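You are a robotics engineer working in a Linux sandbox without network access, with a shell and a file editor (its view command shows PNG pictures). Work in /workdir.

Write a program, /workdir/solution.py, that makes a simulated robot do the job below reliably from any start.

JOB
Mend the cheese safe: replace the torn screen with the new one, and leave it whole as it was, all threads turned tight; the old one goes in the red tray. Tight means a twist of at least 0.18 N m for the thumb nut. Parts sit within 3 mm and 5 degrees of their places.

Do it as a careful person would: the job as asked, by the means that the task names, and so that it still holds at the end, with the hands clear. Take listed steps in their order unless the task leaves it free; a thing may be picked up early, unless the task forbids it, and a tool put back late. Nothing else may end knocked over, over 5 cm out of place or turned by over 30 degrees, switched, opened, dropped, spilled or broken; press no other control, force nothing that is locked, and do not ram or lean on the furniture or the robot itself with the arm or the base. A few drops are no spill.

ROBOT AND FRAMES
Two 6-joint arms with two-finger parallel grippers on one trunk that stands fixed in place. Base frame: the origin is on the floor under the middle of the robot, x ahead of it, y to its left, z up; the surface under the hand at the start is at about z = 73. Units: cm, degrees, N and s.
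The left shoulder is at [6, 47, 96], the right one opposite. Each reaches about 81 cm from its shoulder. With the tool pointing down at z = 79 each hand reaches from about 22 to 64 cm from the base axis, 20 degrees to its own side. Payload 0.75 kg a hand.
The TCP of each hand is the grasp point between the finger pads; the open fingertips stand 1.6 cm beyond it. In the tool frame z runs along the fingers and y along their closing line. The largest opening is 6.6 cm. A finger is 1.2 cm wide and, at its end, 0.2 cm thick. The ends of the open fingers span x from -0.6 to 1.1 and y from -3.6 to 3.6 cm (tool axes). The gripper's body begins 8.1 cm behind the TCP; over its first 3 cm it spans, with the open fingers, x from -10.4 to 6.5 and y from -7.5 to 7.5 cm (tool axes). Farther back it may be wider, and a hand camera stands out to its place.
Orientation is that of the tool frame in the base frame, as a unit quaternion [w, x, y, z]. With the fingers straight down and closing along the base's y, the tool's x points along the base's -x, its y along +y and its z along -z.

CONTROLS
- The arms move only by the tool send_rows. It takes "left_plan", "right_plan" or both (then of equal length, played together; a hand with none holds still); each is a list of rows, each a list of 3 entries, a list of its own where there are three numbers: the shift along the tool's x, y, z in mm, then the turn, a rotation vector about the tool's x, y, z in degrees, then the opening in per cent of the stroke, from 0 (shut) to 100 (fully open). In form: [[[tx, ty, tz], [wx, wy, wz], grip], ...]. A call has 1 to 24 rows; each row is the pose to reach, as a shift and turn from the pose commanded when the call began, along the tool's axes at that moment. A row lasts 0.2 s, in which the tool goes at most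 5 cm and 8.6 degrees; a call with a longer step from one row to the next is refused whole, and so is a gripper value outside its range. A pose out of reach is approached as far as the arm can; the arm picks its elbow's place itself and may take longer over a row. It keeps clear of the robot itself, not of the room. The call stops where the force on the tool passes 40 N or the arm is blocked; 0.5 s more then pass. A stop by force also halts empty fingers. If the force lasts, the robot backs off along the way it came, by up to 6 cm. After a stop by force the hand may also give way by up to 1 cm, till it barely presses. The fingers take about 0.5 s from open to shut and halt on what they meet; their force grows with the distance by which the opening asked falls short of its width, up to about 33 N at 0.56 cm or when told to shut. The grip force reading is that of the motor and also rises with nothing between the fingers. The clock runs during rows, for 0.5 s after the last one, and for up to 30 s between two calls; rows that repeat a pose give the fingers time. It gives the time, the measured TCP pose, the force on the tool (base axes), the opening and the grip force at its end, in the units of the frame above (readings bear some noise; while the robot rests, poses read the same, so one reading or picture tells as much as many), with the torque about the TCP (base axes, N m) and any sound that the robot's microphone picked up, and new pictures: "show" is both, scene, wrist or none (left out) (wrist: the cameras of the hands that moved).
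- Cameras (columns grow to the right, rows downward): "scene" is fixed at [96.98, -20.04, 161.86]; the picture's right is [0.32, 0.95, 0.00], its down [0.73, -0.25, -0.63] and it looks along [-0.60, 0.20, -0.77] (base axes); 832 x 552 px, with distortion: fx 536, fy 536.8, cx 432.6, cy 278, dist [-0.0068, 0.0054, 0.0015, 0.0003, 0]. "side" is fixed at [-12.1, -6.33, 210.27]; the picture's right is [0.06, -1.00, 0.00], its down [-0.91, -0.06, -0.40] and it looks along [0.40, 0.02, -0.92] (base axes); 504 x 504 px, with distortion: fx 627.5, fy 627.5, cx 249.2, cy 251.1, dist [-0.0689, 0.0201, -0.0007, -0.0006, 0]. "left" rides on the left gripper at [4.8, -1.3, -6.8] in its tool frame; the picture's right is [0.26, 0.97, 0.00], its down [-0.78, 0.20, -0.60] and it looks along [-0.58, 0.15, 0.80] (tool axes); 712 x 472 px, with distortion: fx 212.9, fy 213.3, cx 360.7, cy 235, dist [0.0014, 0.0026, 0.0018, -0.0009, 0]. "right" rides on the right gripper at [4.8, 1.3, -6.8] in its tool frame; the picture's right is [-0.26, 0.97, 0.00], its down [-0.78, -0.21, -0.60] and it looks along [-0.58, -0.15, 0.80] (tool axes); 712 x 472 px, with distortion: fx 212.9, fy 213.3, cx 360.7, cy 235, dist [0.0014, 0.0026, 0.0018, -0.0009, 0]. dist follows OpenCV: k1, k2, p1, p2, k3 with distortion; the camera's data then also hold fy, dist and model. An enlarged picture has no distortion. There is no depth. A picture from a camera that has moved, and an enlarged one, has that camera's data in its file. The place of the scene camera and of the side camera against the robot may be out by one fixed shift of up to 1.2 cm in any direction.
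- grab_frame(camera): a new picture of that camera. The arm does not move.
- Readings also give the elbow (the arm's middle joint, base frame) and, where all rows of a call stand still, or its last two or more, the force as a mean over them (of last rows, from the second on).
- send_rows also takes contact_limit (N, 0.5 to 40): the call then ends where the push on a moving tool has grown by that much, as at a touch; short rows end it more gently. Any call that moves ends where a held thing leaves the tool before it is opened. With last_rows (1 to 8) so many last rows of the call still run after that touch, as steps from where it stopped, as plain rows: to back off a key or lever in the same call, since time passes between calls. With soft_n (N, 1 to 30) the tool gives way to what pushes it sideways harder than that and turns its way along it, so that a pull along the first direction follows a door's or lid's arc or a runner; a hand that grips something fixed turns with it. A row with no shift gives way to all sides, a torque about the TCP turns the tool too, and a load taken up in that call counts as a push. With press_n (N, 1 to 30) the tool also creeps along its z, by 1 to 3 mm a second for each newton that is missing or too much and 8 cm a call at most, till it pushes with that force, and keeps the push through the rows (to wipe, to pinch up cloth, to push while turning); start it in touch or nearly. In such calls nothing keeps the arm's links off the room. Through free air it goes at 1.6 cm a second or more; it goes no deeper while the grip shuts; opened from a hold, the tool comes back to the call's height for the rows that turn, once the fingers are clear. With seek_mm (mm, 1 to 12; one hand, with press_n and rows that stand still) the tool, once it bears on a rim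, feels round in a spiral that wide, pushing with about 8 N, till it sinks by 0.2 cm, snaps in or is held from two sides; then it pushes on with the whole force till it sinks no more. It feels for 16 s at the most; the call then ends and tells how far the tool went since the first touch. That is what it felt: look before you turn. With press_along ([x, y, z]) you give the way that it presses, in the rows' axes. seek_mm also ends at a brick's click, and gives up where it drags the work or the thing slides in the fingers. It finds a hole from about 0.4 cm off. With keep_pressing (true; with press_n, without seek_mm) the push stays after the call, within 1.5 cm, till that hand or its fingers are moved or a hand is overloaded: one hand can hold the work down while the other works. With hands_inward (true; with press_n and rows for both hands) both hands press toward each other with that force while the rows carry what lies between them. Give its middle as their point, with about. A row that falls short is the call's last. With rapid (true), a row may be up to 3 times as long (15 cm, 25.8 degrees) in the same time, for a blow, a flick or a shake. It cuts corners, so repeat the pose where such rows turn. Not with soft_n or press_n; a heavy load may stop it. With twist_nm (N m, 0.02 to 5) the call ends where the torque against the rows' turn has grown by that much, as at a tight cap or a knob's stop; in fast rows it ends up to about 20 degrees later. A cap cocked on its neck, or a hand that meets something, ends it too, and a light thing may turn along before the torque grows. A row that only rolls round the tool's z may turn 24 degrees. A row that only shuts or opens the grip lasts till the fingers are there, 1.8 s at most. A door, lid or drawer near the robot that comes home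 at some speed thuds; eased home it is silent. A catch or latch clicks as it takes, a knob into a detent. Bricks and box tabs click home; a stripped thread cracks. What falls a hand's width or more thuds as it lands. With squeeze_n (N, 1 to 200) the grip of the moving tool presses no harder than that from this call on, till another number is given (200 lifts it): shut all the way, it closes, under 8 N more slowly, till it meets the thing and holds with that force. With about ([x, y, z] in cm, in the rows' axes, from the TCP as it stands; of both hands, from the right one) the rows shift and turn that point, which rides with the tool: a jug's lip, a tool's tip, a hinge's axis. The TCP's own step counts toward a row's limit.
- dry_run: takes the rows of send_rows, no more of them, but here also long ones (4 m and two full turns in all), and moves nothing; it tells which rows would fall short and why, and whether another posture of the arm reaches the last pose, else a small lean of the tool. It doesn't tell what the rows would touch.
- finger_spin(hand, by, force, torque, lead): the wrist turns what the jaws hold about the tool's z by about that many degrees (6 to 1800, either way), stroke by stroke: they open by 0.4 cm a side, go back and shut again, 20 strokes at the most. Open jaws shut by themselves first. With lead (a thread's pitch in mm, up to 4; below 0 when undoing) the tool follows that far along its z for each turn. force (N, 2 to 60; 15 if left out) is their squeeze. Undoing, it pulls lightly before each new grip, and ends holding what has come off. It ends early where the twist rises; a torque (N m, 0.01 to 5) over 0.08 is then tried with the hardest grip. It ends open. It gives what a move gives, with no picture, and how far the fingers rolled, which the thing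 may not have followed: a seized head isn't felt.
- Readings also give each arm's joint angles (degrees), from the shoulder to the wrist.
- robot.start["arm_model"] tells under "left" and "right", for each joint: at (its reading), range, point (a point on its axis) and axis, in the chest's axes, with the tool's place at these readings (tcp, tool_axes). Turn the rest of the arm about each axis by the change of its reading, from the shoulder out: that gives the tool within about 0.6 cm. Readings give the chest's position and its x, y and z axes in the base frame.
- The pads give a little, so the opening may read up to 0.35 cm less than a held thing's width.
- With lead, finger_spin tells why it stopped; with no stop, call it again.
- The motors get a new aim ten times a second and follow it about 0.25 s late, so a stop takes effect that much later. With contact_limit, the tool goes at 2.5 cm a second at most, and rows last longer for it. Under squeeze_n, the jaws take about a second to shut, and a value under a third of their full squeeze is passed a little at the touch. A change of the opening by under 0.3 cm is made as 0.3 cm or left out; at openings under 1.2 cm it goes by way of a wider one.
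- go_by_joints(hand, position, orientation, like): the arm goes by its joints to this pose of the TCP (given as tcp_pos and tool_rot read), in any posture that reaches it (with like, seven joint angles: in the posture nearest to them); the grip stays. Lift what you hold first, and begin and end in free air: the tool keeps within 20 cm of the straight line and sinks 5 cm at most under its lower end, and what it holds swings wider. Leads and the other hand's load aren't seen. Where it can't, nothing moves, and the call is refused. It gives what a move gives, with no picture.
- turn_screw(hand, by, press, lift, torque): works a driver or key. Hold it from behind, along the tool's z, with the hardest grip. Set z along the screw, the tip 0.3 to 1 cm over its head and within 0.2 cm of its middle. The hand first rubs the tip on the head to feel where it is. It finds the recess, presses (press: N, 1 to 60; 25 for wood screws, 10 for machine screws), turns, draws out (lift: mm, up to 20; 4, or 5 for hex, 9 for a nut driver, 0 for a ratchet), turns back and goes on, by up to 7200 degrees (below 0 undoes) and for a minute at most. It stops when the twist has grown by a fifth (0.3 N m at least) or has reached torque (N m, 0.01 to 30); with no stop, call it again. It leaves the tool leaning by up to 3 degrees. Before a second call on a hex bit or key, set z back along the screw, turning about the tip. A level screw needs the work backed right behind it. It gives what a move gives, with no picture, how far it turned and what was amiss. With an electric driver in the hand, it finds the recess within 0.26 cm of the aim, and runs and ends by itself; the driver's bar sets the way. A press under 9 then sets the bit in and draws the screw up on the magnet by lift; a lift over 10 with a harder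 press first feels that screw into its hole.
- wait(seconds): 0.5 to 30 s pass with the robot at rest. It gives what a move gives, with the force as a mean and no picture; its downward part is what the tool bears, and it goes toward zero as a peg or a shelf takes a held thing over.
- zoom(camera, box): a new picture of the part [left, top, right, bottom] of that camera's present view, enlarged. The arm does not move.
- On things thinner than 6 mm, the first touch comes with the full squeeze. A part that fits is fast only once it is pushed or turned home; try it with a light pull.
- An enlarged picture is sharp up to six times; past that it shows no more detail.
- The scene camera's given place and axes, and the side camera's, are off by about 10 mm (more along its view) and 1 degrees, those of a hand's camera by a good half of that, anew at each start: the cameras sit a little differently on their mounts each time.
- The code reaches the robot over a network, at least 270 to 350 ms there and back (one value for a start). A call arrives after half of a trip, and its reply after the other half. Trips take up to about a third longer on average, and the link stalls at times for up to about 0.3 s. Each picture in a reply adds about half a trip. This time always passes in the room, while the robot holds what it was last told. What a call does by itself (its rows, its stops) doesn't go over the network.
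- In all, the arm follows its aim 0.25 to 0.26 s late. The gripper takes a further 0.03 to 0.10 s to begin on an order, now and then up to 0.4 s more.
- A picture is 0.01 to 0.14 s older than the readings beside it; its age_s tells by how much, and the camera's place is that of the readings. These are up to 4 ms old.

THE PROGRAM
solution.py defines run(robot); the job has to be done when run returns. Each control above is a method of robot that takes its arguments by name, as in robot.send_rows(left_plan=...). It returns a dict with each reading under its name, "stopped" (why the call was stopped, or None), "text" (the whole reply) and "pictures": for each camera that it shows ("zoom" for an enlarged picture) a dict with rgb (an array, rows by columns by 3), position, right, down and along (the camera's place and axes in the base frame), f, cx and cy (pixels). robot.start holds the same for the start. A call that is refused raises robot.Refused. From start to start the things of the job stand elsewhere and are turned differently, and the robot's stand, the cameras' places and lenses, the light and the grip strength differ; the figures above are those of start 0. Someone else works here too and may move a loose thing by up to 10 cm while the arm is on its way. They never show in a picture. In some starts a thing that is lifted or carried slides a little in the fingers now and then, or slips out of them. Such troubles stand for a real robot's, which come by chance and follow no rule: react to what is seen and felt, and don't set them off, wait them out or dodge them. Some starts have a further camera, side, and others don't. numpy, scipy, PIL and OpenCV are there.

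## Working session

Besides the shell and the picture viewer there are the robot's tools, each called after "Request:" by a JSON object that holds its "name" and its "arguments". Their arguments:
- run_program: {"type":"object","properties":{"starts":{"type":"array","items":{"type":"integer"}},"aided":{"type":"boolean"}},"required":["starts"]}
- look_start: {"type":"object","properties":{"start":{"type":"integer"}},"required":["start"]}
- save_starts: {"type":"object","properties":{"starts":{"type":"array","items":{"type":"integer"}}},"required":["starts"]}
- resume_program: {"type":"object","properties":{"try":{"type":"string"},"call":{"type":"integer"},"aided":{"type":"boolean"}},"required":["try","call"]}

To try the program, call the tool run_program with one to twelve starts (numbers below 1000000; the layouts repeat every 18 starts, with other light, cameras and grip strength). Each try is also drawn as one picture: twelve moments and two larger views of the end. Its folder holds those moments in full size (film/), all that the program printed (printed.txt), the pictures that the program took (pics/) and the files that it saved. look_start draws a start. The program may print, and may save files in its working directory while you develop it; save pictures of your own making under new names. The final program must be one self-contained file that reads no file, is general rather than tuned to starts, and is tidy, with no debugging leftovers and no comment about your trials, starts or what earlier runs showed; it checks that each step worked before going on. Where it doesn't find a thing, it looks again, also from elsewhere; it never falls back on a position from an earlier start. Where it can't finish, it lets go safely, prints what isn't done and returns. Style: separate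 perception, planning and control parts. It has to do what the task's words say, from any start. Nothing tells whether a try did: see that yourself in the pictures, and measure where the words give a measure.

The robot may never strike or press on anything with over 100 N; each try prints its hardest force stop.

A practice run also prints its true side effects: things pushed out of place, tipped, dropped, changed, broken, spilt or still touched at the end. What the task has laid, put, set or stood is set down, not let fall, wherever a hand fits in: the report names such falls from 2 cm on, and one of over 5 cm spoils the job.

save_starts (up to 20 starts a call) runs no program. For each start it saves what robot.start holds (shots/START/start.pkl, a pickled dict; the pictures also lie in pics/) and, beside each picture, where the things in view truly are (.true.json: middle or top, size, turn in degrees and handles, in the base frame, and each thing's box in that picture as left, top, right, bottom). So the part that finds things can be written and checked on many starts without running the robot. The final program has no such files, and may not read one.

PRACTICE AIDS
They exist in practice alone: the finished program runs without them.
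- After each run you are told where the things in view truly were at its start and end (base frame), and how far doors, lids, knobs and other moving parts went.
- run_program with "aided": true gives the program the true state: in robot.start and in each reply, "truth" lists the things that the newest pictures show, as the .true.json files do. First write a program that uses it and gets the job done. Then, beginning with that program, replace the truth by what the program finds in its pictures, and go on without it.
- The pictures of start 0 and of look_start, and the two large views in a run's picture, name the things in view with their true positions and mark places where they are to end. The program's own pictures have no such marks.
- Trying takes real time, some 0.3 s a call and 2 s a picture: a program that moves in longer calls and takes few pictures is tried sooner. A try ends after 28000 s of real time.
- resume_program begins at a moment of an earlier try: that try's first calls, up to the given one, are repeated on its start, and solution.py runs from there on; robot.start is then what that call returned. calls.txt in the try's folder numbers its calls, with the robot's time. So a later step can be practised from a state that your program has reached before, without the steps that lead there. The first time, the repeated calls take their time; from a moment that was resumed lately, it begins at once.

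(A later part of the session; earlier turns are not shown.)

```bash
cd /workdir; cat src/e_search.py src/f_plan.py
```

```text
# ======================================================================== perception: searching the table

GRID = np.stack(np.meshgrid(np.arange(0.0, 101), np.arange(-85.0, 86), indexing="ij"), -1)


def seen_from_above(picture, camera, height):
    """A picture's colours over the grid at some height; black where it shows nothing."""
    points = apply(inv(camera), np.dstack([GRID, np.full(GRID.shape[:2], height)]))
    pixels = picture.project(points)
    return picture.colours(pixels) * (picture.inside(pixels, 1) & (points[..., 2] > 2))[..., None]


def tint(rgb):
    return (rgb + 3) / (rgb.sum(-1, keepdims=True) + 9)


class Survey:
    """A picture laid over the table, for finding things by their colours and for finding free room."""

    def __init__(self, world, picture):
        self.picture, self.camera = picture, world.pose(picture.camera + " camera")
        self.height = world.pose("table")[2, 3]
        middle = seen_from_above(picture, self.camera, self.height)[40:80, 45:125].reshape(-1, 3)
        middle = middle[~is_black(middle)]
        self.table = np.median(middle, 0) if len(middle) > 200 else np.zeros(3)

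    def is_table(self, rgb):
        shade = rgb.sum(-1) / (self.table.sum() + 1)
        return (norm(tint(rgb) - tint(self.table), axis=-1) < 0.022) & (shade > 0.45) & (shade < 1.6)

    def mask(self, colour, height):
        rgb = seen_from_above(self.picture, self.camera, self.height + height)
        if colour == "pale":
            return np.float32(is_white(rgb) & ~self.is_table(rgb))
        return np.float32(self.is_table(rgb) if colour == "table" else COLOURS[colour](rgb))

    def best_place(self, shape, allowed):
        """The score and the pose on the table at which a thing's marks fit best."""
        masks = {key: self.mask(*key) for key in {(colour, z) for _, _, z, colour, _ in shape.marks}}
        masks = {key: np.pad(cv2.GaussianBlur(mask, (0, 0), 0.6), 16) for key, mask in masks.items()}
        found = []
        for yaw in range(-90, 90, 5):
            score = np.zeros(GRID.shape[:2], np.float32)
            for x, y, z, colour, weight in shape.marks:
                row, column = np.round(rot_z(yaw)[:2, :2] @ (x, y) + 16).astype(int)
                score += weight * masks[colour, z][row:row + len(score), column:column + score.shape[1]]
            cell = np.unravel_index(np.argmax(score * allowed), score.shape)
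            found.append((float(score[cell]), frame(rot_z(yaw), (*GRID[cell], 0))))
        return max(found, key=lambda place: place[0])


def likely_places(surveys, shape, allowed):
    """Where the pictures show a thing, the place with the most support first."""
    found = [survey.best_place(shape, allowed) for survey in surveys]

    def support(place):
        return place[0] ** 3 + sum(score ** 3 for score, pose in found if norm(pose[:2, 3] - place[1][:2, 3]) < 6)

    return [pose for score, pose in sorted(found, key=support, reverse=True) if score > 0.25]


def near(point, distance):
    return norm(GRID - point[:2], axis=-1) < distance


def bare_table(surveys):
    """For each cell of the grid, how far it is from the nearest one not seen to be bare table."""
    bare = np.uint8(np.max([survey.mask("table", 0) for survey in surveys], 0))
    bare = cv2.morphologyEx(bare, cv2.MORPH_CLOSE, np.ones((2, 2), np.uint8))
    return cv2.distanceTransform(np.pad(bare, 1), cv2.DIST_L2, 5)[1:-1, 1:-1]


def tear_area(world, picture, slot):
    """How much of a tear's red-brown rim a picture shows in the mesh of one of the safe's slots, in square cm."""
    cells = np.stack(np.meshgrid(0, np.arange(-4.8, 4.9, 0.1), np.arange(2.0, 11, 0.1)), -1)[:, 0]
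    pixels = picture.project(apply(world.within(picture.camera + " camera", "safe") @ SLOTS[slot], cells))
    r, g, b = np.moveaxis(picture.colours(pixels), -1, 0)
    rusty = np.uint8((r > 1.22 * g) & (g > 1.04 * b) & (r > 30) & picture.inside(pixels))
    return 0.01 * cv2.morphologyEx(rusty, cv2.MORPH_TOPHAT, np.ones((11, 11), np.uint8)).sum()


# ======================================================================== planning

class Bulk:
    """Placed solids, merged for quick distance tests."""

    def __init__(self, placed):
        pairs = [(pose, solid) for pose, solids in placed for solid in solids]
        self.points = np.vstack([apply(pose, solid.wire) for pose, solid in pairs]).astype(np.float32)
        most = max(len(solid.planes) for _, solid in pairs)
        self.planes = np.stack([np.resize(solid.planes, (most, 4)) @ inv(pose) for pose, solid in pairs], 1)

    def distance(self, pose, points):
        """A lower bound on the distance to points that are given in a frame at `pose`."""
        planes = (self.planes @ pose).astype(np.float32)
        return float((planes[..., :3] @ points.T + planes[..., 3:]).max(0).min())

    def gap(self, pose, other):
        """How far this bulk, put at `pose`, stays from another."""
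        return min(other.distance(pose, self.points), self.distance(inv(pose), other.points))


def upright_grip(height, deep, yaw, lean):
    """A hand's pose on an upright round part: the pads at `height`, the fingertips `deep` below that."""
    aside = lean / 140
    reach = (deep - (0.78 - aside) * np.sin(np.radians(lean))) / np.cos(np.radians(lean))
    return frame(pointing(yaw, lean), (0, 0, height)) @ shift(-aside, 0, reach - FINGER_END)


def nut_grip(yaw, lean, raised=0.0):
    return upright_grip(NUT_MIDDLE, 0.7 + np.clip(raised, 0, 0.3), yaw, lean)


def knob_grip(yaw, lean):
    return upright_grip(KNOB_MIDDLE, 1.1, yaw, lean)


def bar_grip(along, lean, roll):
    """A hand's pose on a screen's top bar."""
    return frame(pointing(90, lean) @ rot_z(roll), (0, along, SCREEN_TALL - 0.75)) @ shift(z=1.25 - FINGER_END)


def side_grip(way, roll):
    """A hand's pose on the middle of one of a screen's side bars."""
    return frame(rot([90 * way, 0, 0]), (0, 0, SCREEN_TALL / 2)) @ shift(z=SCREEN_HALF - SCREEN_TALL) @ bar_grip(0, 0, roll)


def raised(pose, *heights):
    return [shift(z=height) @ pose for height in heights]


def longest_run(flags):
    """The slice of the longest run of true values."""
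    edges = np.flatnonzero(np.diff(np.r_[0, flags, 0].astype(int))).reshape(-1, 2)
    return slice(*max(edges, key=np.ptp, default=(0, 0)))


Strokes = namedtuple("Strokes", "side lean yaws helper")


class Planner:
    """Chooses grips, places and routes that the arms can reach without meeting anything."""
    REACH = 59.3

    def __init__(self, world):
        self.world = world
        self.bare = None

    def bearing(self, side, point):
        return heading(point - self.world.arms[side].shoulder)

    def by_distance(self, point):
        """The arms, the nearer one first."""
        return sorted(self.world.arms, key=lambda side: norm(point - self.world.arms[side].shoulder))

    def posture(self, side, pose):
        """The joint angles for a pose, or None where the arm cannot take it well."""
        arm = self.world.arms[side]
        if not 22 < arm.stretch(pose) < self.REACH:
            return None
        joints = arm.posture(pose)
        within = (joints > arm.limits[:, 0] + 8) & (joints < arm.limits[:, 1] - 8)
        return joints if within.all() and joints[4] > 18 and abs(joints[3]) < 100 else None

    def reaches(self, side, poses):
        """Whether an arm can go through the poses without turning its wrist round."""
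        postures = []
        for pose in poses:
            postures.append(self.posture(side, pose))
            if postures[-1] is None or abs(postures[-1] - postures[0]).max() > 120:
                return False
        return True

    def body(self, side):
        """A hand with what it holds, in its tool frame."""
        world = self.world
        return Bulk([(world.within(side, name), world.shape(name).bulk) for name in [side, *world.held(side)]])

    def room(self, side, without=()):
        """All that a hand must keep clear of."""
        world = self.world
        names = {*world.things, *world.arms} - {side, *world.held(side), *without}
        return Bulk([(np.eye(4), [ROBOT_BEAM])] + [(world.pose(name), world.shape(name).bulk) for name in names])

    def fits(self, side, poses, body, room, margin):
        return self.reaches(side, poses) and all(body.gap(pose, room) > margin for pose in poses)

    # -------------------------------------------------------------------- routes and views

    def overhead(self, side, pose, height):
        """A pose raised to some height, and drawn in towards the shoulder as far as that takes."""
        inward = rot_z(self.bearing(side, pose[:3, 3])) @ (-1, 0, 0)
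        pose = shift(z=max(height - pose[2, 3], 0)) @ pose
        for _ in range(20):
            if self.world.arms[side].stretch(pose) < self.REACH - 0.5:
                break
            pose = shift(*inward) @ pose
        return pose

    def joint_path(self, side, stops):
        arm = self.world.arms[side]
        path = []
        for a, b in zip(stops, stops[1:]):
            first, last = arm.inverse(a), arm.inverse(b)
            count = int(max(abs(last - first).max() / 6, norm(b[:3, 3] - a[:3, 3]) / 3)) + 1
            path += [arm.forward(joints) for joints in np.linspace(first, last, count + 1)[1:]]
        return path

    def route(self, side, target, margin=3.0):
        """Poses from where a hand is to `target`: directly if that is clear, else over the top."""
        start, body, room = self.world.pose(side), self.body(side), self.room(side)
        ends = [(pose[:3, 3], body.gap(pose, room)) for pose in (start, target)]

        def shortfall(pose):
            wanted = min(margin, *(gap - 0.2 + 0.1 * norm(pose[:3, 3] - point) for point, gap in ends))
            return wanted - body.gap(pose, room)

        detours = [[]]
        for height in (97, 102, 107, 112, 117):
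            up, over = self.overhead(side, start, height), self.overhead(side, target, height)
            detours += [[up], [over], [up, over]]
        tried = []
        for detour in detours:
            path = self.joint_path(side, [start, *detour, target])
            tried.append((max(map(shortfall, path)), path))
            if tried[-1][0] <= 0:
                break
        worst, path = min(tried, key=lambda entry: entry[0])
        if worst > 0.6 * margin:
            raise Trouble(f"no clear way for the {side} arm")
        return path

    def rest(self, side, swing=0):
        """A pose out of the other arm's way, from which the hand's camera overlooks the table."""
        shoulder = self.world.arms[side].shoulder
        way = (swing - 25) * np.sign(shoulder[1])
        return frame(pointing(way, 15), shoulder + rot_z(way) @ (24, 0, 14))

    def view(self, side, target, distance, bearings=None, leans=range(10, 61, 5), rolls=(0,)):
        """The first clear pose that points the hand at `target`, or None."""
        body, room = self.body(side), self.room(side)
        for bearing, lean, roll in product(bearings or [self.bearing(side, target)], leans, rolls):
            pose = frame(pointing(bearing, lean) @ rot_z(roll), target) @ shift(z=-distance)
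            if self.fits(side, [pose], body, room, 2.5):
                return pose
        return None

    # -------------------------------------------------------------------- nuts and roof

    def strokes(self, nut):
        """Which hand turns a nut, how it leans, through which headings, and where the other holds the roof."""
        best = max((self.strokes_by(side, nut) for side in OTHER), key=lambda plan: len(plan.yaws) - plan.lean / 8)
        if len(best.yaws) < 6:
            raise Trouble(f"neither hand has room to turn {nut}")
        return best

    def strokes_by(self, side, nut):
        place, body = shift(*self.world.pose(nut)[:3, 3]), Bulk([(np.eye(4), hand(4.0).bulk)])
        safe, room = Bulk([(self.world.pose("safe"), ROOFED_SAFE.bulk)]), self.room(side, (nut, "safe", *OTHER))

        def clear(pose):
            return self.reaches(side, raised(pose, 0, 1)) and body.gap(pose, safe) > 0.3 and body.gap(pose, room) > 1.5

        yaws = self.bearing(side, place[:3, 3]) + np.arange(-150, 151, 4)
        sweeps = {lean: yaws[longest_run([clear(place @ nut_grip(yaw, lean)) for yaw in yaws])] for lean in range(0, 43, 6)}
        lean = max(sweeps, key=lambda lean: len(sweeps[lean]) - lean / 6)
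        yaws, best = sweeps[lean], Strokes(side, lean, [], None)
        for helper in self.steadying(OTHER[side], place[:3, 3]):
            other = Bulk([(helper, hand(0.0).bulk)])
            free = yaws[longest_run([body.gap(place @ nut_grip(yaw, lean), other) > 2.2 for yaw in yaws])]
            if len(free) > 1.1 * len(best.yaws):
                best = Strokes(side, lean, free, helper)
            if len(best.yaws) >= 0.9 * len(yaws):
                break
        return best

    def steadying(self, side, away_from):
        """Poses in which shut fingers touch the roof, those far from a point first."""
        body, room = Bulk([(np.eye(4), hand(0.0).bulk)]), self.room(side, OTHER)
        points = sorted(apply(self.world.pose("safe"), ring(6.8, ROOF_TOP)), key=lambda point: -norm(point - away_from))
        for point, lean, swing in product(points[:11], (45, 58, 30), (0, -30, 30)):
            pose = frame(pointing(self.bearing(side, point) + swing, lean), point) @ shift(-0.78, 0, -FINGER_END)
            if self.reaches(side, raised(pose, -1, 4)) and body.gap(shift(z=0.8) @ pose, room) > 0.7:
                yield pose

    def upright_hold(self, grip, name, lift, sides, goal=None):
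        """An arm and its grip (yaw, lean) for lifting a round part and, if given, for bringing it to a goal."""
        place, body = self.world.pose(name), Bulk([(np.eye(4), hand(4.5).bulk)])
        for lean, side, swing in product(range(0, 43, 6), sides, (0, -25, 25, -50, 50, -75, 75)):
            yaw = self.bearing(side, place[:3, 3]) + swing
            pose = shift(*place[:3, 3]) @ grip(yaw, lean)
            room = self.room(side, (name, "safe", "table", OTHER[side]))
            if self.fits(side, raised(pose, 0, lift), body, room, 1.5):
                if goal is None or goal(side, inv(place) @ pose) is not None:
                    return side, yaw, lean
        raise Trouble(f"neither hand can take {name}")

    def setting(self, side, grip, places, lift, without=()):
        """The first of some places at which a hand can put down what it holds by `grip`."""
        body, room = Bulk([(np.eye(4), hand(4.5).bulk)]), self.room(side, (*without, OTHER[side]))
        return next((place for place in places if self.fits(side, raised(place @ grip, 0, lift), body, room, 0.25)), None)

    def parking(self, side, name, grip, half):
        """A place on the bare table for a thing of some half width that is held by `grip`, or None."""
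        offsets = GRID - self.world.arms[side].shoulder[:2]
        bearings = np.degrees(np.arctan2(offsets[..., 1], offsets[..., 0]))
        bare, spots = np.pad(self.bare, 20), []
        for yaw in range(0, 360, 15):
            cells = np.round(apply(frame(rot_z(yaw)), ring(half, 0, 6) + ring(half / 2, 0))[:, :2] + 20).astype(int)
            free = np.min([bare[x:x + len(GRID), y:y + GRID.shape[1]] for x, y in cells], 0)
            swing = wrap(yaw + heading(-grip[:3, 0]) - bearings)
            score = np.minimum(free, 5) - abs(swing) / 50 - abs(norm(offsets, axis=-1) - 44) / 12
            spots += [(score[x, y], *GRID[x, y], yaw) for x, y in np.argwhere((free > 1.9) & (abs(swing) < 80))
                      if x % 2 == y % 2 == 0]
        body = Bulk([(np.eye(4), self.world.shape(name).bulk), (grip, hand(4.5).bulk)])
        room = self.room(side, (name, "table", OTHER[side]))
        for _, x, y, yaw in sorted(spots, reverse=True):
            place = self.world.pose("table") @ frame(rot_z(yaw), (x, y, 0))
            if self.reaches(side, raised(place @ grip, 0, 8)) and body.gap(place, room) > 3:
                return place
        return None

    # -------------------------------------------------------------------- screens

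    def screen_hold(self, side, stands):
        """The plainest grip on a screen's top bar with which an arm can lift it out of each of some places.

        `stands` lists, for each place, the poses that the screen may have there, its lift, and what is around it.
        Returns the grip and the pose for each place, or None.
        """
        body = Bulk([(np.eye(4), hand(2.5).bulk)])
        grips = sorted(product(np.arange(-4, 4.1, 1), range(-60, 61, 5), (0, 180)),
                       key=lambda grip: 4 * abs(grip[0]) + abs(grip[1]))
        found = []
        for along, lean, roll in grips:
            grip, cost = bar_grip(along, lean, roll), 4 * abs(along) + abs(lean)
            if found and cost > found[0][0]:
                break
            poses = [next((pose for pose in poses if self.reaches(side, raised(pose @ grip, lift, 0))
                           and body.gap(pose @ grip, around) > 0.5), None) for poses, lift, around in stands]
            if all(pose is not None for pose in poses):
                twist = max(abs(self.posture(side, pose @ grip)[5]) for pose in poses)
                found = sorted(found + [(cost + twist / 12, grip, poses)], key=lambda entry: entry[0])
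        return found[0][1:] if found else None

    def slot_stand(self, side, slot, turns=(0,)):
        safe, others = self.world.pose("safe"), ("safe", "torn screen", "new screen", *OTHER)
        around = Bulk([(safe, SAFE_FRAME + [part.moved(SLOTS[other]) for other in range(4) if other != slot
                                             for part in SCREEN.bulk])]
                      + [(self.world.pose(name), self.world.shape(name).bulk)
                         for name in self.world.things if name not in others])
        return [safe @ SLOTS[slot] @ frame(rot_z(turn)) for turn in turns], SCREEN_LIFT, around

    def handover(self, giver, grip):
        """A screen's pose between the hands, and the grip in which the other hand takes it there."""
        taker, body = OTHER[giver], Bulk([(np.eye(4), hand(4.0).bulk)])
        loaded, room = self.body(giver), self.room(giver, OTHER)
        for x, y, z, yaw, turn, way, roll in product((36, 42, 30), (0, -6, 6), (105, 109), (0, 180), (45, -45, 30, -30, 60, -60),
                                                     (-1, 1), (0, 180)):
            screen = frame(rot_z(yaw) @ rot([turn, 0, 0]), (x, y, z)) @ shift(z=-SCREEN_TALL / 2)
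            giving, taking = screen @ grip, screen @ side_grip(way, roll)
            if (self.fits(giver, [giving, giving @ shift(z=-5)], loaded, room, 3)
                    and self.fits(taker, [taking, taking @ shift(z=-7)], body, room, 3)
                    and abs(self.posture(taker, taking)[5]) < 100 and body.gap(taking, Bulk([(giving, hand(4.0).bulk)])) > 2):
                return screen, side_grip(way, roll)
        raise Trouble("the hands cannot pass the screen to each other")

    def laying(self, side, opening):
        """How a hand that holds a screen by its side lays it in the tray.

        Returns the pose that stands the screen's far edge on the tray's floor, and the poses in which the open
        hand lets the near edge down on its lower finger and draws that finger out.
        """
        tray, body = self.world.pose("tray"), Bulk([(np.eye(4), hand(opening).bulk)])
        room, length = self.room(side, ("tray", "table", OTHER[side])), 2 * SCREEN_HALF
        ways = sorted(range(0, 360, 90), key=lambda way: abs(wrap(way + heading(tray[:3, 0]) - self.bearing(side, tray[:3, 3]))))
        for way, slope, roll in product(ways, (55, 50, 60, 45, 65), (90, -90)):
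            hinge = tray @ frame(rot_z(way)) @ shift(TRAY_INSIDE - 0.5, 0, TRAY_FLOOR)

            def leaning(angle, gap):
                edge = hinge @ frame(rot([0, angle, 0])) @ shift(-length) @ frame(rot([0, -angle, 0]))
                return edge @ frame(pointing(0, 90 - slope)) @ shift(-gap / 2, 0, 2 - FINGER_END) @ frame(rot_z(roll))

            lowest = np.degrees(np.arcsin((0.4 + 2 * np.sin(np.radians(slope))) / length))
            path = [leaning(angle, opening) for angle in np.linspace(slope - 7, lowest, 14)]
            backward = hinge[:3, :3] @ (-0.25, 0, 0.04)
            path += [shift(*backward * step) @ path[-1] for step in range(1, 7)]
            path += [path[-1] @ shift(z=-depth) for depth in (0.5, 1.5, 3, 5, 7)]
            standing = leaning(slope, SCREEN_THICK)
            if self.fits(side, [shift(z=5) @ standing, standing, *path[::4]], body, room, 2):
                return standing, path
        raise Trouble(f"the {side} hand cannot reach into the tray")
```

```bash
cd /workdir; cat src/g_control.py src/h_crew.py
```

```text
# ======================================================================== control

class Stopped(Trouble):
    """The robot ended a move early."""


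class Arm:
    """Takes one hand to true poses, making up for its joints' offsets, sag and friction.

    A joint comes to rest at its aim, plus its sag, less what it sticks. The sag, the sticking and the pose that
    the robot takes as commanded are only roughly known, and are learnt from every move through free air.
    """
    STICK = np.array([0.2, 0.7, 0.48, 0.11, 0.1, 0.26])
    SAG_DOUBT = np.full(6, 0.22)

    def __init__(self, robot, world, side):
        self.robot, self.world, self.side, self.kinematics = robot, world, side, world.arms[side]
        self.habits, self.grip = Belief(), 100.0
        self.habits.reset("sag", self.SAG_DOUBT)
        self.habits.reset("stick", 0.2 * self.STICK)
        self.take_in(robot.start)
        self.guess_command()

    def take_in(self, reply):
        self.reply = reply
        joints = self.reading("joint angles")[Kinematics.JOINTS]
        self.world.moved_to(self.side, self.kinematics.refined(joints, self.reading("tcp_pos")))
        self.world.openings[self.side] = self.opening

    def reading(self, name):
        return np.array(self.reply[f"{self.side}_{name}"])

    @property
    def pose(self):
        return self.world.pose(self.side)

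    @property
    def joints(self):
        return self.world.joints[self.side]

    @property
    def opening(self):
        return float(self.reading("opening"))

    @property
    def stick(self):
        return self.STICK + self.habits.of("stick")

    def guess_command(self):
        """Begin anew from the readings, where the robot has moved the commanded pose by itself."""
        self.command, self.way = self.kinematics.forward(self.joints - self.kinematics.sag(self.joints)), np.zeros(6)
        self.pivot = shift(*self.command[:3, 3])
        self.habits.reset("command", (0.4, 0.4, 0.6, 0.6, 0.6, 0.6))

    def learn(self, travel):
        keep = np.full(6, np.exp(-abs(travel).max() / 12))
        self.habits.fade("sag", keep, self.SAG_DOUBT)
        self.habits.fade("stick", keep ** 0.25, 0.2 * self.STICK)
        tool, jacobian = self.kinematics.jacobian(self.joints)
        levers = np.eye(6)
        levers[:3, 3:] = np.radians(np.cross(np.eye(3), tool[:3, 3] - self.pivot[:3, 3])).T
        sag = self.kinematics.sag(self.joints) + self.habits.of("sag")
        miss = self.joints - (self.kinematics.inverse(self.command) + sag - self.way * self.stick)
        noise = np.where((abs(travel) > 0.03) & (abs(self.way) > 0.9), 0.18, 0.1 + 3 * self.STICK)
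        self.habits.measure(np.hstack([np.eye(6), -np.diag(self.way), np.linalg.solve(jacobian, levers)]), miss, noise)
        self.command = self.pivot @ nudge(self.habits.of("command")) @ inv(self.pivot) @ self.command
        self.habits.mean[self.habits.slots["command"]] = 0

    def send(self, commands, grips=None, free=True, **options):
        """Play commanded poses as rows. `free` tells that the hand touches nothing fixed."""
        grips, before = [self.grip] * len(commands) if grips is None else grips, self.joints
        for first in range(0, len(commands), 24):
            batch = list(zip(commands, grips))[first:first + 24]
            steps = [step_of(inv(self.command) @ command) for command, _ in batch]
            rows = [[(10 * step[:3]).tolist(), step[3:].tolist(), float(grip)] for step, (_, grip) in zip(steps, batch)]
            self.take_in(self.robot.send_rows(**{self.side + "_plan": rows}, **options))
            self.command, self.grip = batch[-1]
            if self.reply["stopped"]:
                self.guess_command()
                raise Stopped(f"the {self.side} arm {self.reply['stopped']}")
        if free and abs(self.joints - before).max() > 0.1:
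            self.learn(self.joints - before)

    def joints_for(self, pose):
        """The readings that the joints give when the hand truly is at `pose`."""
        return self.kinematics.inverse(pose) - self.world.offsets(self.side)

    def rows_to(self, last, command, widest=8.4):
        step = step_of(inv(last) @ command)
        count = int(max(norm(step[:3]) / 4.8, norm(step[3:]) / widest)) + 1
        return [blend(last, command, (row + 1) / count) for row in range(count)]

    def commands_for(self, poses, widest=8.4):
        """The commands that take the hand through true poses, each joint led by what it sticks."""
        commands, joints = [self.command], self.joints
        for pose in poses:
            ahead = self.joints_for(pose)
            self.way, joints = np.clip(self.way + 8 * (ahead - joints), -1, 1), ahead
            sag = self.kinematics.sag(ahead) + self.habits.of("sag") * np.exp(-abs(ahead - self.joints).max() / 12)
            commands += self.rows_to(commands[-1], self.kinematics.forward(ahead - sag + self.way * self.stick), widest)
        return commands[1:]

    def follow(self, poses, **options):
        """Go through poses, easing into the last one."""
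        before = poses[-2] if len(poses) > 1 else self.pose
        if norm(step_of(inv(before) @ poses[-1]) / (1, 1, 1, 3, 3, 3)) > 0.8:
            poses = poses[:-1] + [blend(before, poses[-1], share) for share in (0.55, 0.88, 1)]
        self.send(self.commands_for(poses), **options)

    def go(self, pose, pace=2.0, **options):
        """A straight move, at `pace` cm a row at the most."""
        start = self.pose
        step = step_of(inv(start) @ pose)
        count = int(max(norm(step[:3]) / pace, norm(step[3:]) / 6.8)) + 1
        self.follow([blend(start, pose, (row + 1) / count) for row in range(count)], **options)

    def rise(self, height, pace=2.0, **options):
        self.go(shift(z=height) @ self.pose, pace, **options)

    def settle(self, pose, across=0.07, upright=0.15, rounds=5):
        """Correct what friction has left of a move through free air."""
        for _ in range(rounds):
            error = pose[:3, 3] - self.pose[:3, 3]
            if norm(error[:2]) < across and abs(error[2]) < upright and norm(turn_of(pose @ inv(self.pose))) < 0.7:
                break
            short = self.joints_for(pose) - self.joints
            short *= abs(short) > 0.05
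            way = np.where(short, np.sign(short), self.way)
            aim = self.kinematics.inverse(self.command) + 0.9 * short + 0.8 * (way - self.way) * self.stick
            self.way = way
            self.send(self.rows_to(self.command, self.kinematics.forward(aim)), free=False)

    def open_to(self, opening):
        grip = min(100.0, 100 * opening / WIDEST)
        if abs(grip - self.grip) > 1:
            self.send([self.command], [grip], free=False)

    def shut(self, squeeze):
        self.send([self.command] * 2, [0.0] * 2, free=False, squeeze_n=squeeze)


class Moved(Trouble):
    """A thing is not where it was last seen."""

    def __init__(self, name):
        super().__init__(f"the {name} is not where it was")
        self.name = name


def on_table(across, turn):
    """The spread of a pose that is free only in the table's plane."""
    return across, across, 0, 0, 0, turn


class Crew:
    """Both arms with their eyes: getting about, finding things, taking them and putting them down."""
    IN_HAND = (0.15, 0.15, 0.15, 1.5, 1.5, 1.5)

    def __init__(self, robot):
        self.robot, self.world = robot, World(robot.start)
        self.plan = Planner(self.world)
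        self.arms = {side: Arm(robot, self.world, side) for side in OTHER}

    def look(self, camera):
        return self.world.picture(camera, self.robot.grab_frame(camera=camera)["pictures"][camera])

    def travel(self, side, pose):
        if norm(step_of(inv(pose) @ self.arms[side].pose) / (1, 1, 1, 4, 4, 4)) > 1.5:
            self.arms[side].follow(self.plan.route(side, pose))

    def retire(self, *sides):
        for side in sides or OTHER:
            self.travel(side, self.plan.rest(side))

    def regard(self, side, target, distance, **ways):
        """Point a hand's camera at a place. Returns its picture, or None if the arm cannot get there."""
        pose = self.plan.view(side, target, distance, **ways)
        if pose is None:
            return None
        self.travel(side, pose)
        return self.look(side)

    # -------------------------------------------------------------------- finding things

    def survey(self, swing=0):
        """Pictures of the whole table from all cameras."""
        for side in OTHER:
            self.travel(side, self.plan.rest(side, swing))
        return [Survey(self.world, self.look(camera)) for camera in self.world.cameras]

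    def find(self, name, shape):
        """Search the table for a thing, and make sure of it from close by."""
        self.world.put(name, "table", shift(z=-100), on_table(0, 0), shape)
        allowed = GRID[..., 0] > 18
        for other, thing in self.world.things.items():
            if other != name and thing.parent == "table":
                allowed &= ~near(self.world.pose(other)[:3, 3], self.world.shape(other).bulk[0].corners[:, 0].max() + 1)
        for swing in (0, 25, -25):
            tried = []
            for place in likely_places(self.survey(swing), shape, allowed):
                if all(norm(place[:2, 3] - other[:2, 3]) > 5 for other in tried):
                    tried.append(place)
                    self.world.put(name, "table", place, on_table(2, 5))
                    if self.inspect(name, allowed):
                        return
        raise Trouble(f"the {name} was not found")

    def inspect(self, name, allowed):
        """Look at a thing whose place is roughly known, from two sides."""
        world, shape = self.world, self.world.shape(name)
        top = np.vstack([solid.corners for solid in shape.bulk]).max(0)
        side = self.plan.by_distance(world.pose(name)[:3, 3])[0]
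        self.retire(OTHER[side])
        for swing in (0, 40):
            middle = apply(world.pose(name), (0, 0, 0.85 * top[2]))
            bearings = [self.plan.bearing(side, middle) + turn for turn in (swing, -swing, 0)]
            picture = self.regard(side, middle, 8 + top[:2].max(), bearings=bearings)
            if picture and not swing:
                place = Survey(world, picture).best_place(shape, allowed & near(middle, 12))[1]
                world.put(name, "table", place, on_table(2, 5))
                if side not in world.gains:
                    world.balance(picture)
            if not picture or not world.observe(picture, name, search=True):
                return False
        return True

    def confirm(self, picture, name):
        """Make sure that a thing is where it should be, and learn from it and from what it stands on."""
        world, root = self.world, self.world.root(name)
        for slack, search in ((on_table(0.12, 0.8), False), (on_table(0.8, 4), True)):
            world.belief.loosen(root, np.multiply(slack, world.belief.spread(root) > 0))
            fits = [world.observe(picture, each, search=search) for each in dict.fromkeys((root, name))]
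            if fits[-1] or (root == "safe" and fits[0] and fits[0].count > 50):
                return
        raise Moved(root)

    # -------------------------------------------------------------------- taking and putting

    def approach(self, side, name, grip, opening):
        """Bring an open hand down round a thing. `grip` gives the hand's pose from the thing's."""
        arm = self.arms[side]

        def target(height=0.0):
            return shift(z=height) @ grip(self.world.pose(name))

        arm.open_to(opening)
        self.travel(side, self.plan.overhead(side, target(), target(7)[2, 3]))
        self.confirm(self.look(side), name)
        arm.go(target(2.8), 1.5)
        self.confirm(self.look(side), name)
        arm.go(target(), 0.7)
        self.confirm(self.look(side), name)
        arm.settle(target(), 0.15, 0.15, 3)

    def grasp(self, side, name, width, squeeze):
        arm = self.arms[side]
        arm.shut(squeeze)
        if not width - 0.45 < arm.opening < width + 0.25:
            arm.open_to(width + 2)
            arm.rise(4, free=False)
            raise Moved(self.world.root(name))
        self.world.attach(name, side, self.IN_HAND)
        self.feel(side, name)

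    def feel(self, side, name):
        """See how a held thing lies in the hand."""
        picture, round_ = self.look(side), self.world.shape(name) is NUT
        self.world.attach(name, side, np.multiply(self.IN_HAND, (1, 1, 1, 1, 1, not round_)))
        return self.world.observe(picture, name) or self.world.observe(picture, name, search=True)

    def holding(self, side, name, place):
        """The hand's pose that puts what it holds at `place`."""
        return place @ self.world.within(name, side)

    def set_down(self, side, name, place, opening):
        arm = self.arms[side]
        self.travel(side, shift(z=6) @ self.holding(side, name, place))
        self.feel(side, name)
        arm.go(shift(z=1.2) @ self.holding(side, name, place), 1.2)
        arm.go(shift(z=-0.45) @ self.holding(side, name, place), 0.3, free=False)
        place = levelled(self.world.within("table", name))
        arm.open_to(opening)
        self.world.put(name, "table", shift(z=-place[2, 3]) @ place, on_table(0.3, 2 * (self.world.shape(name) is not NUT)))
        arm.rise(6, 1.0)
        self.confirm(self.look(side), name)

    def align(self, side, name, mouth):
        """Hold a thing just over the mouth that it is to enter, as both hands' cameras see it."""
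        world, arm, watcher = self.world, self.arms[side], OTHER[side]

        def hover(height):
            return shift(z=height) @ self.holding(side, name, mouth())

        self.travel(side, self.plan.overhead(side, hover(0), hover(3)[2, 3]))
        self.feel(side, name)
        arm.go(hover(1.5), 0.8)
        middle = mouth()[:3, 3]
        reach = np.vstack([solid.corners for solid in world.shape(name).bulk]).max(0)[:2].max()
        for swing in (-35, 35):
            bearings = self.plan.bearing(watcher, middle) + swing * np.array([1, 0.5, 0])
            picture = self.regard(watcher, middle, 9 + reach, bearings=list(bearings), leans=(50, 40, 60))
            if picture:
                self.confirm(picture, "safe")
                world.observe(picture, name)
        for height in (0.5, 0.45):
            arm.go(hover(height), 0.4)
            for camera in OTHER:
                picture = self.look(camera)
                world.observe(picture, "safe")
                world.observe(picture, name)
            arm.settle(hover(height), 0.05, 0.15)

    def enter(self, side, name, mouth):
        """Feel a held thing into the mouth under it, stirring it round in growing circles where it catches."""
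        arm = self.arms[side]
        for _ in range(4):
            self.align(side, name, mouth)
            level = self.holding(side, name, mouth())
            arm.go(shift(z=-0.9) @ level, 0.15, free=False)
            for radius in (0.1, 0.2, 0.3, 0.45, 0):
                NOTE("enter", name, radius, step_of(inv(mouth()) @ self.world.pose(name)))
                if arm.pose[2, 3] < level[2, 3] - 0.55:
                    return
                if radius:
                    arm.follow([shift(*rot_z(30 * row) @ (radius, 0, -0.9)) @ level for row in range(23)], free=False)
            arm.rise(1.5, 0.5, free=False)
        raise Trouble(f"the {name} would not go in")
```

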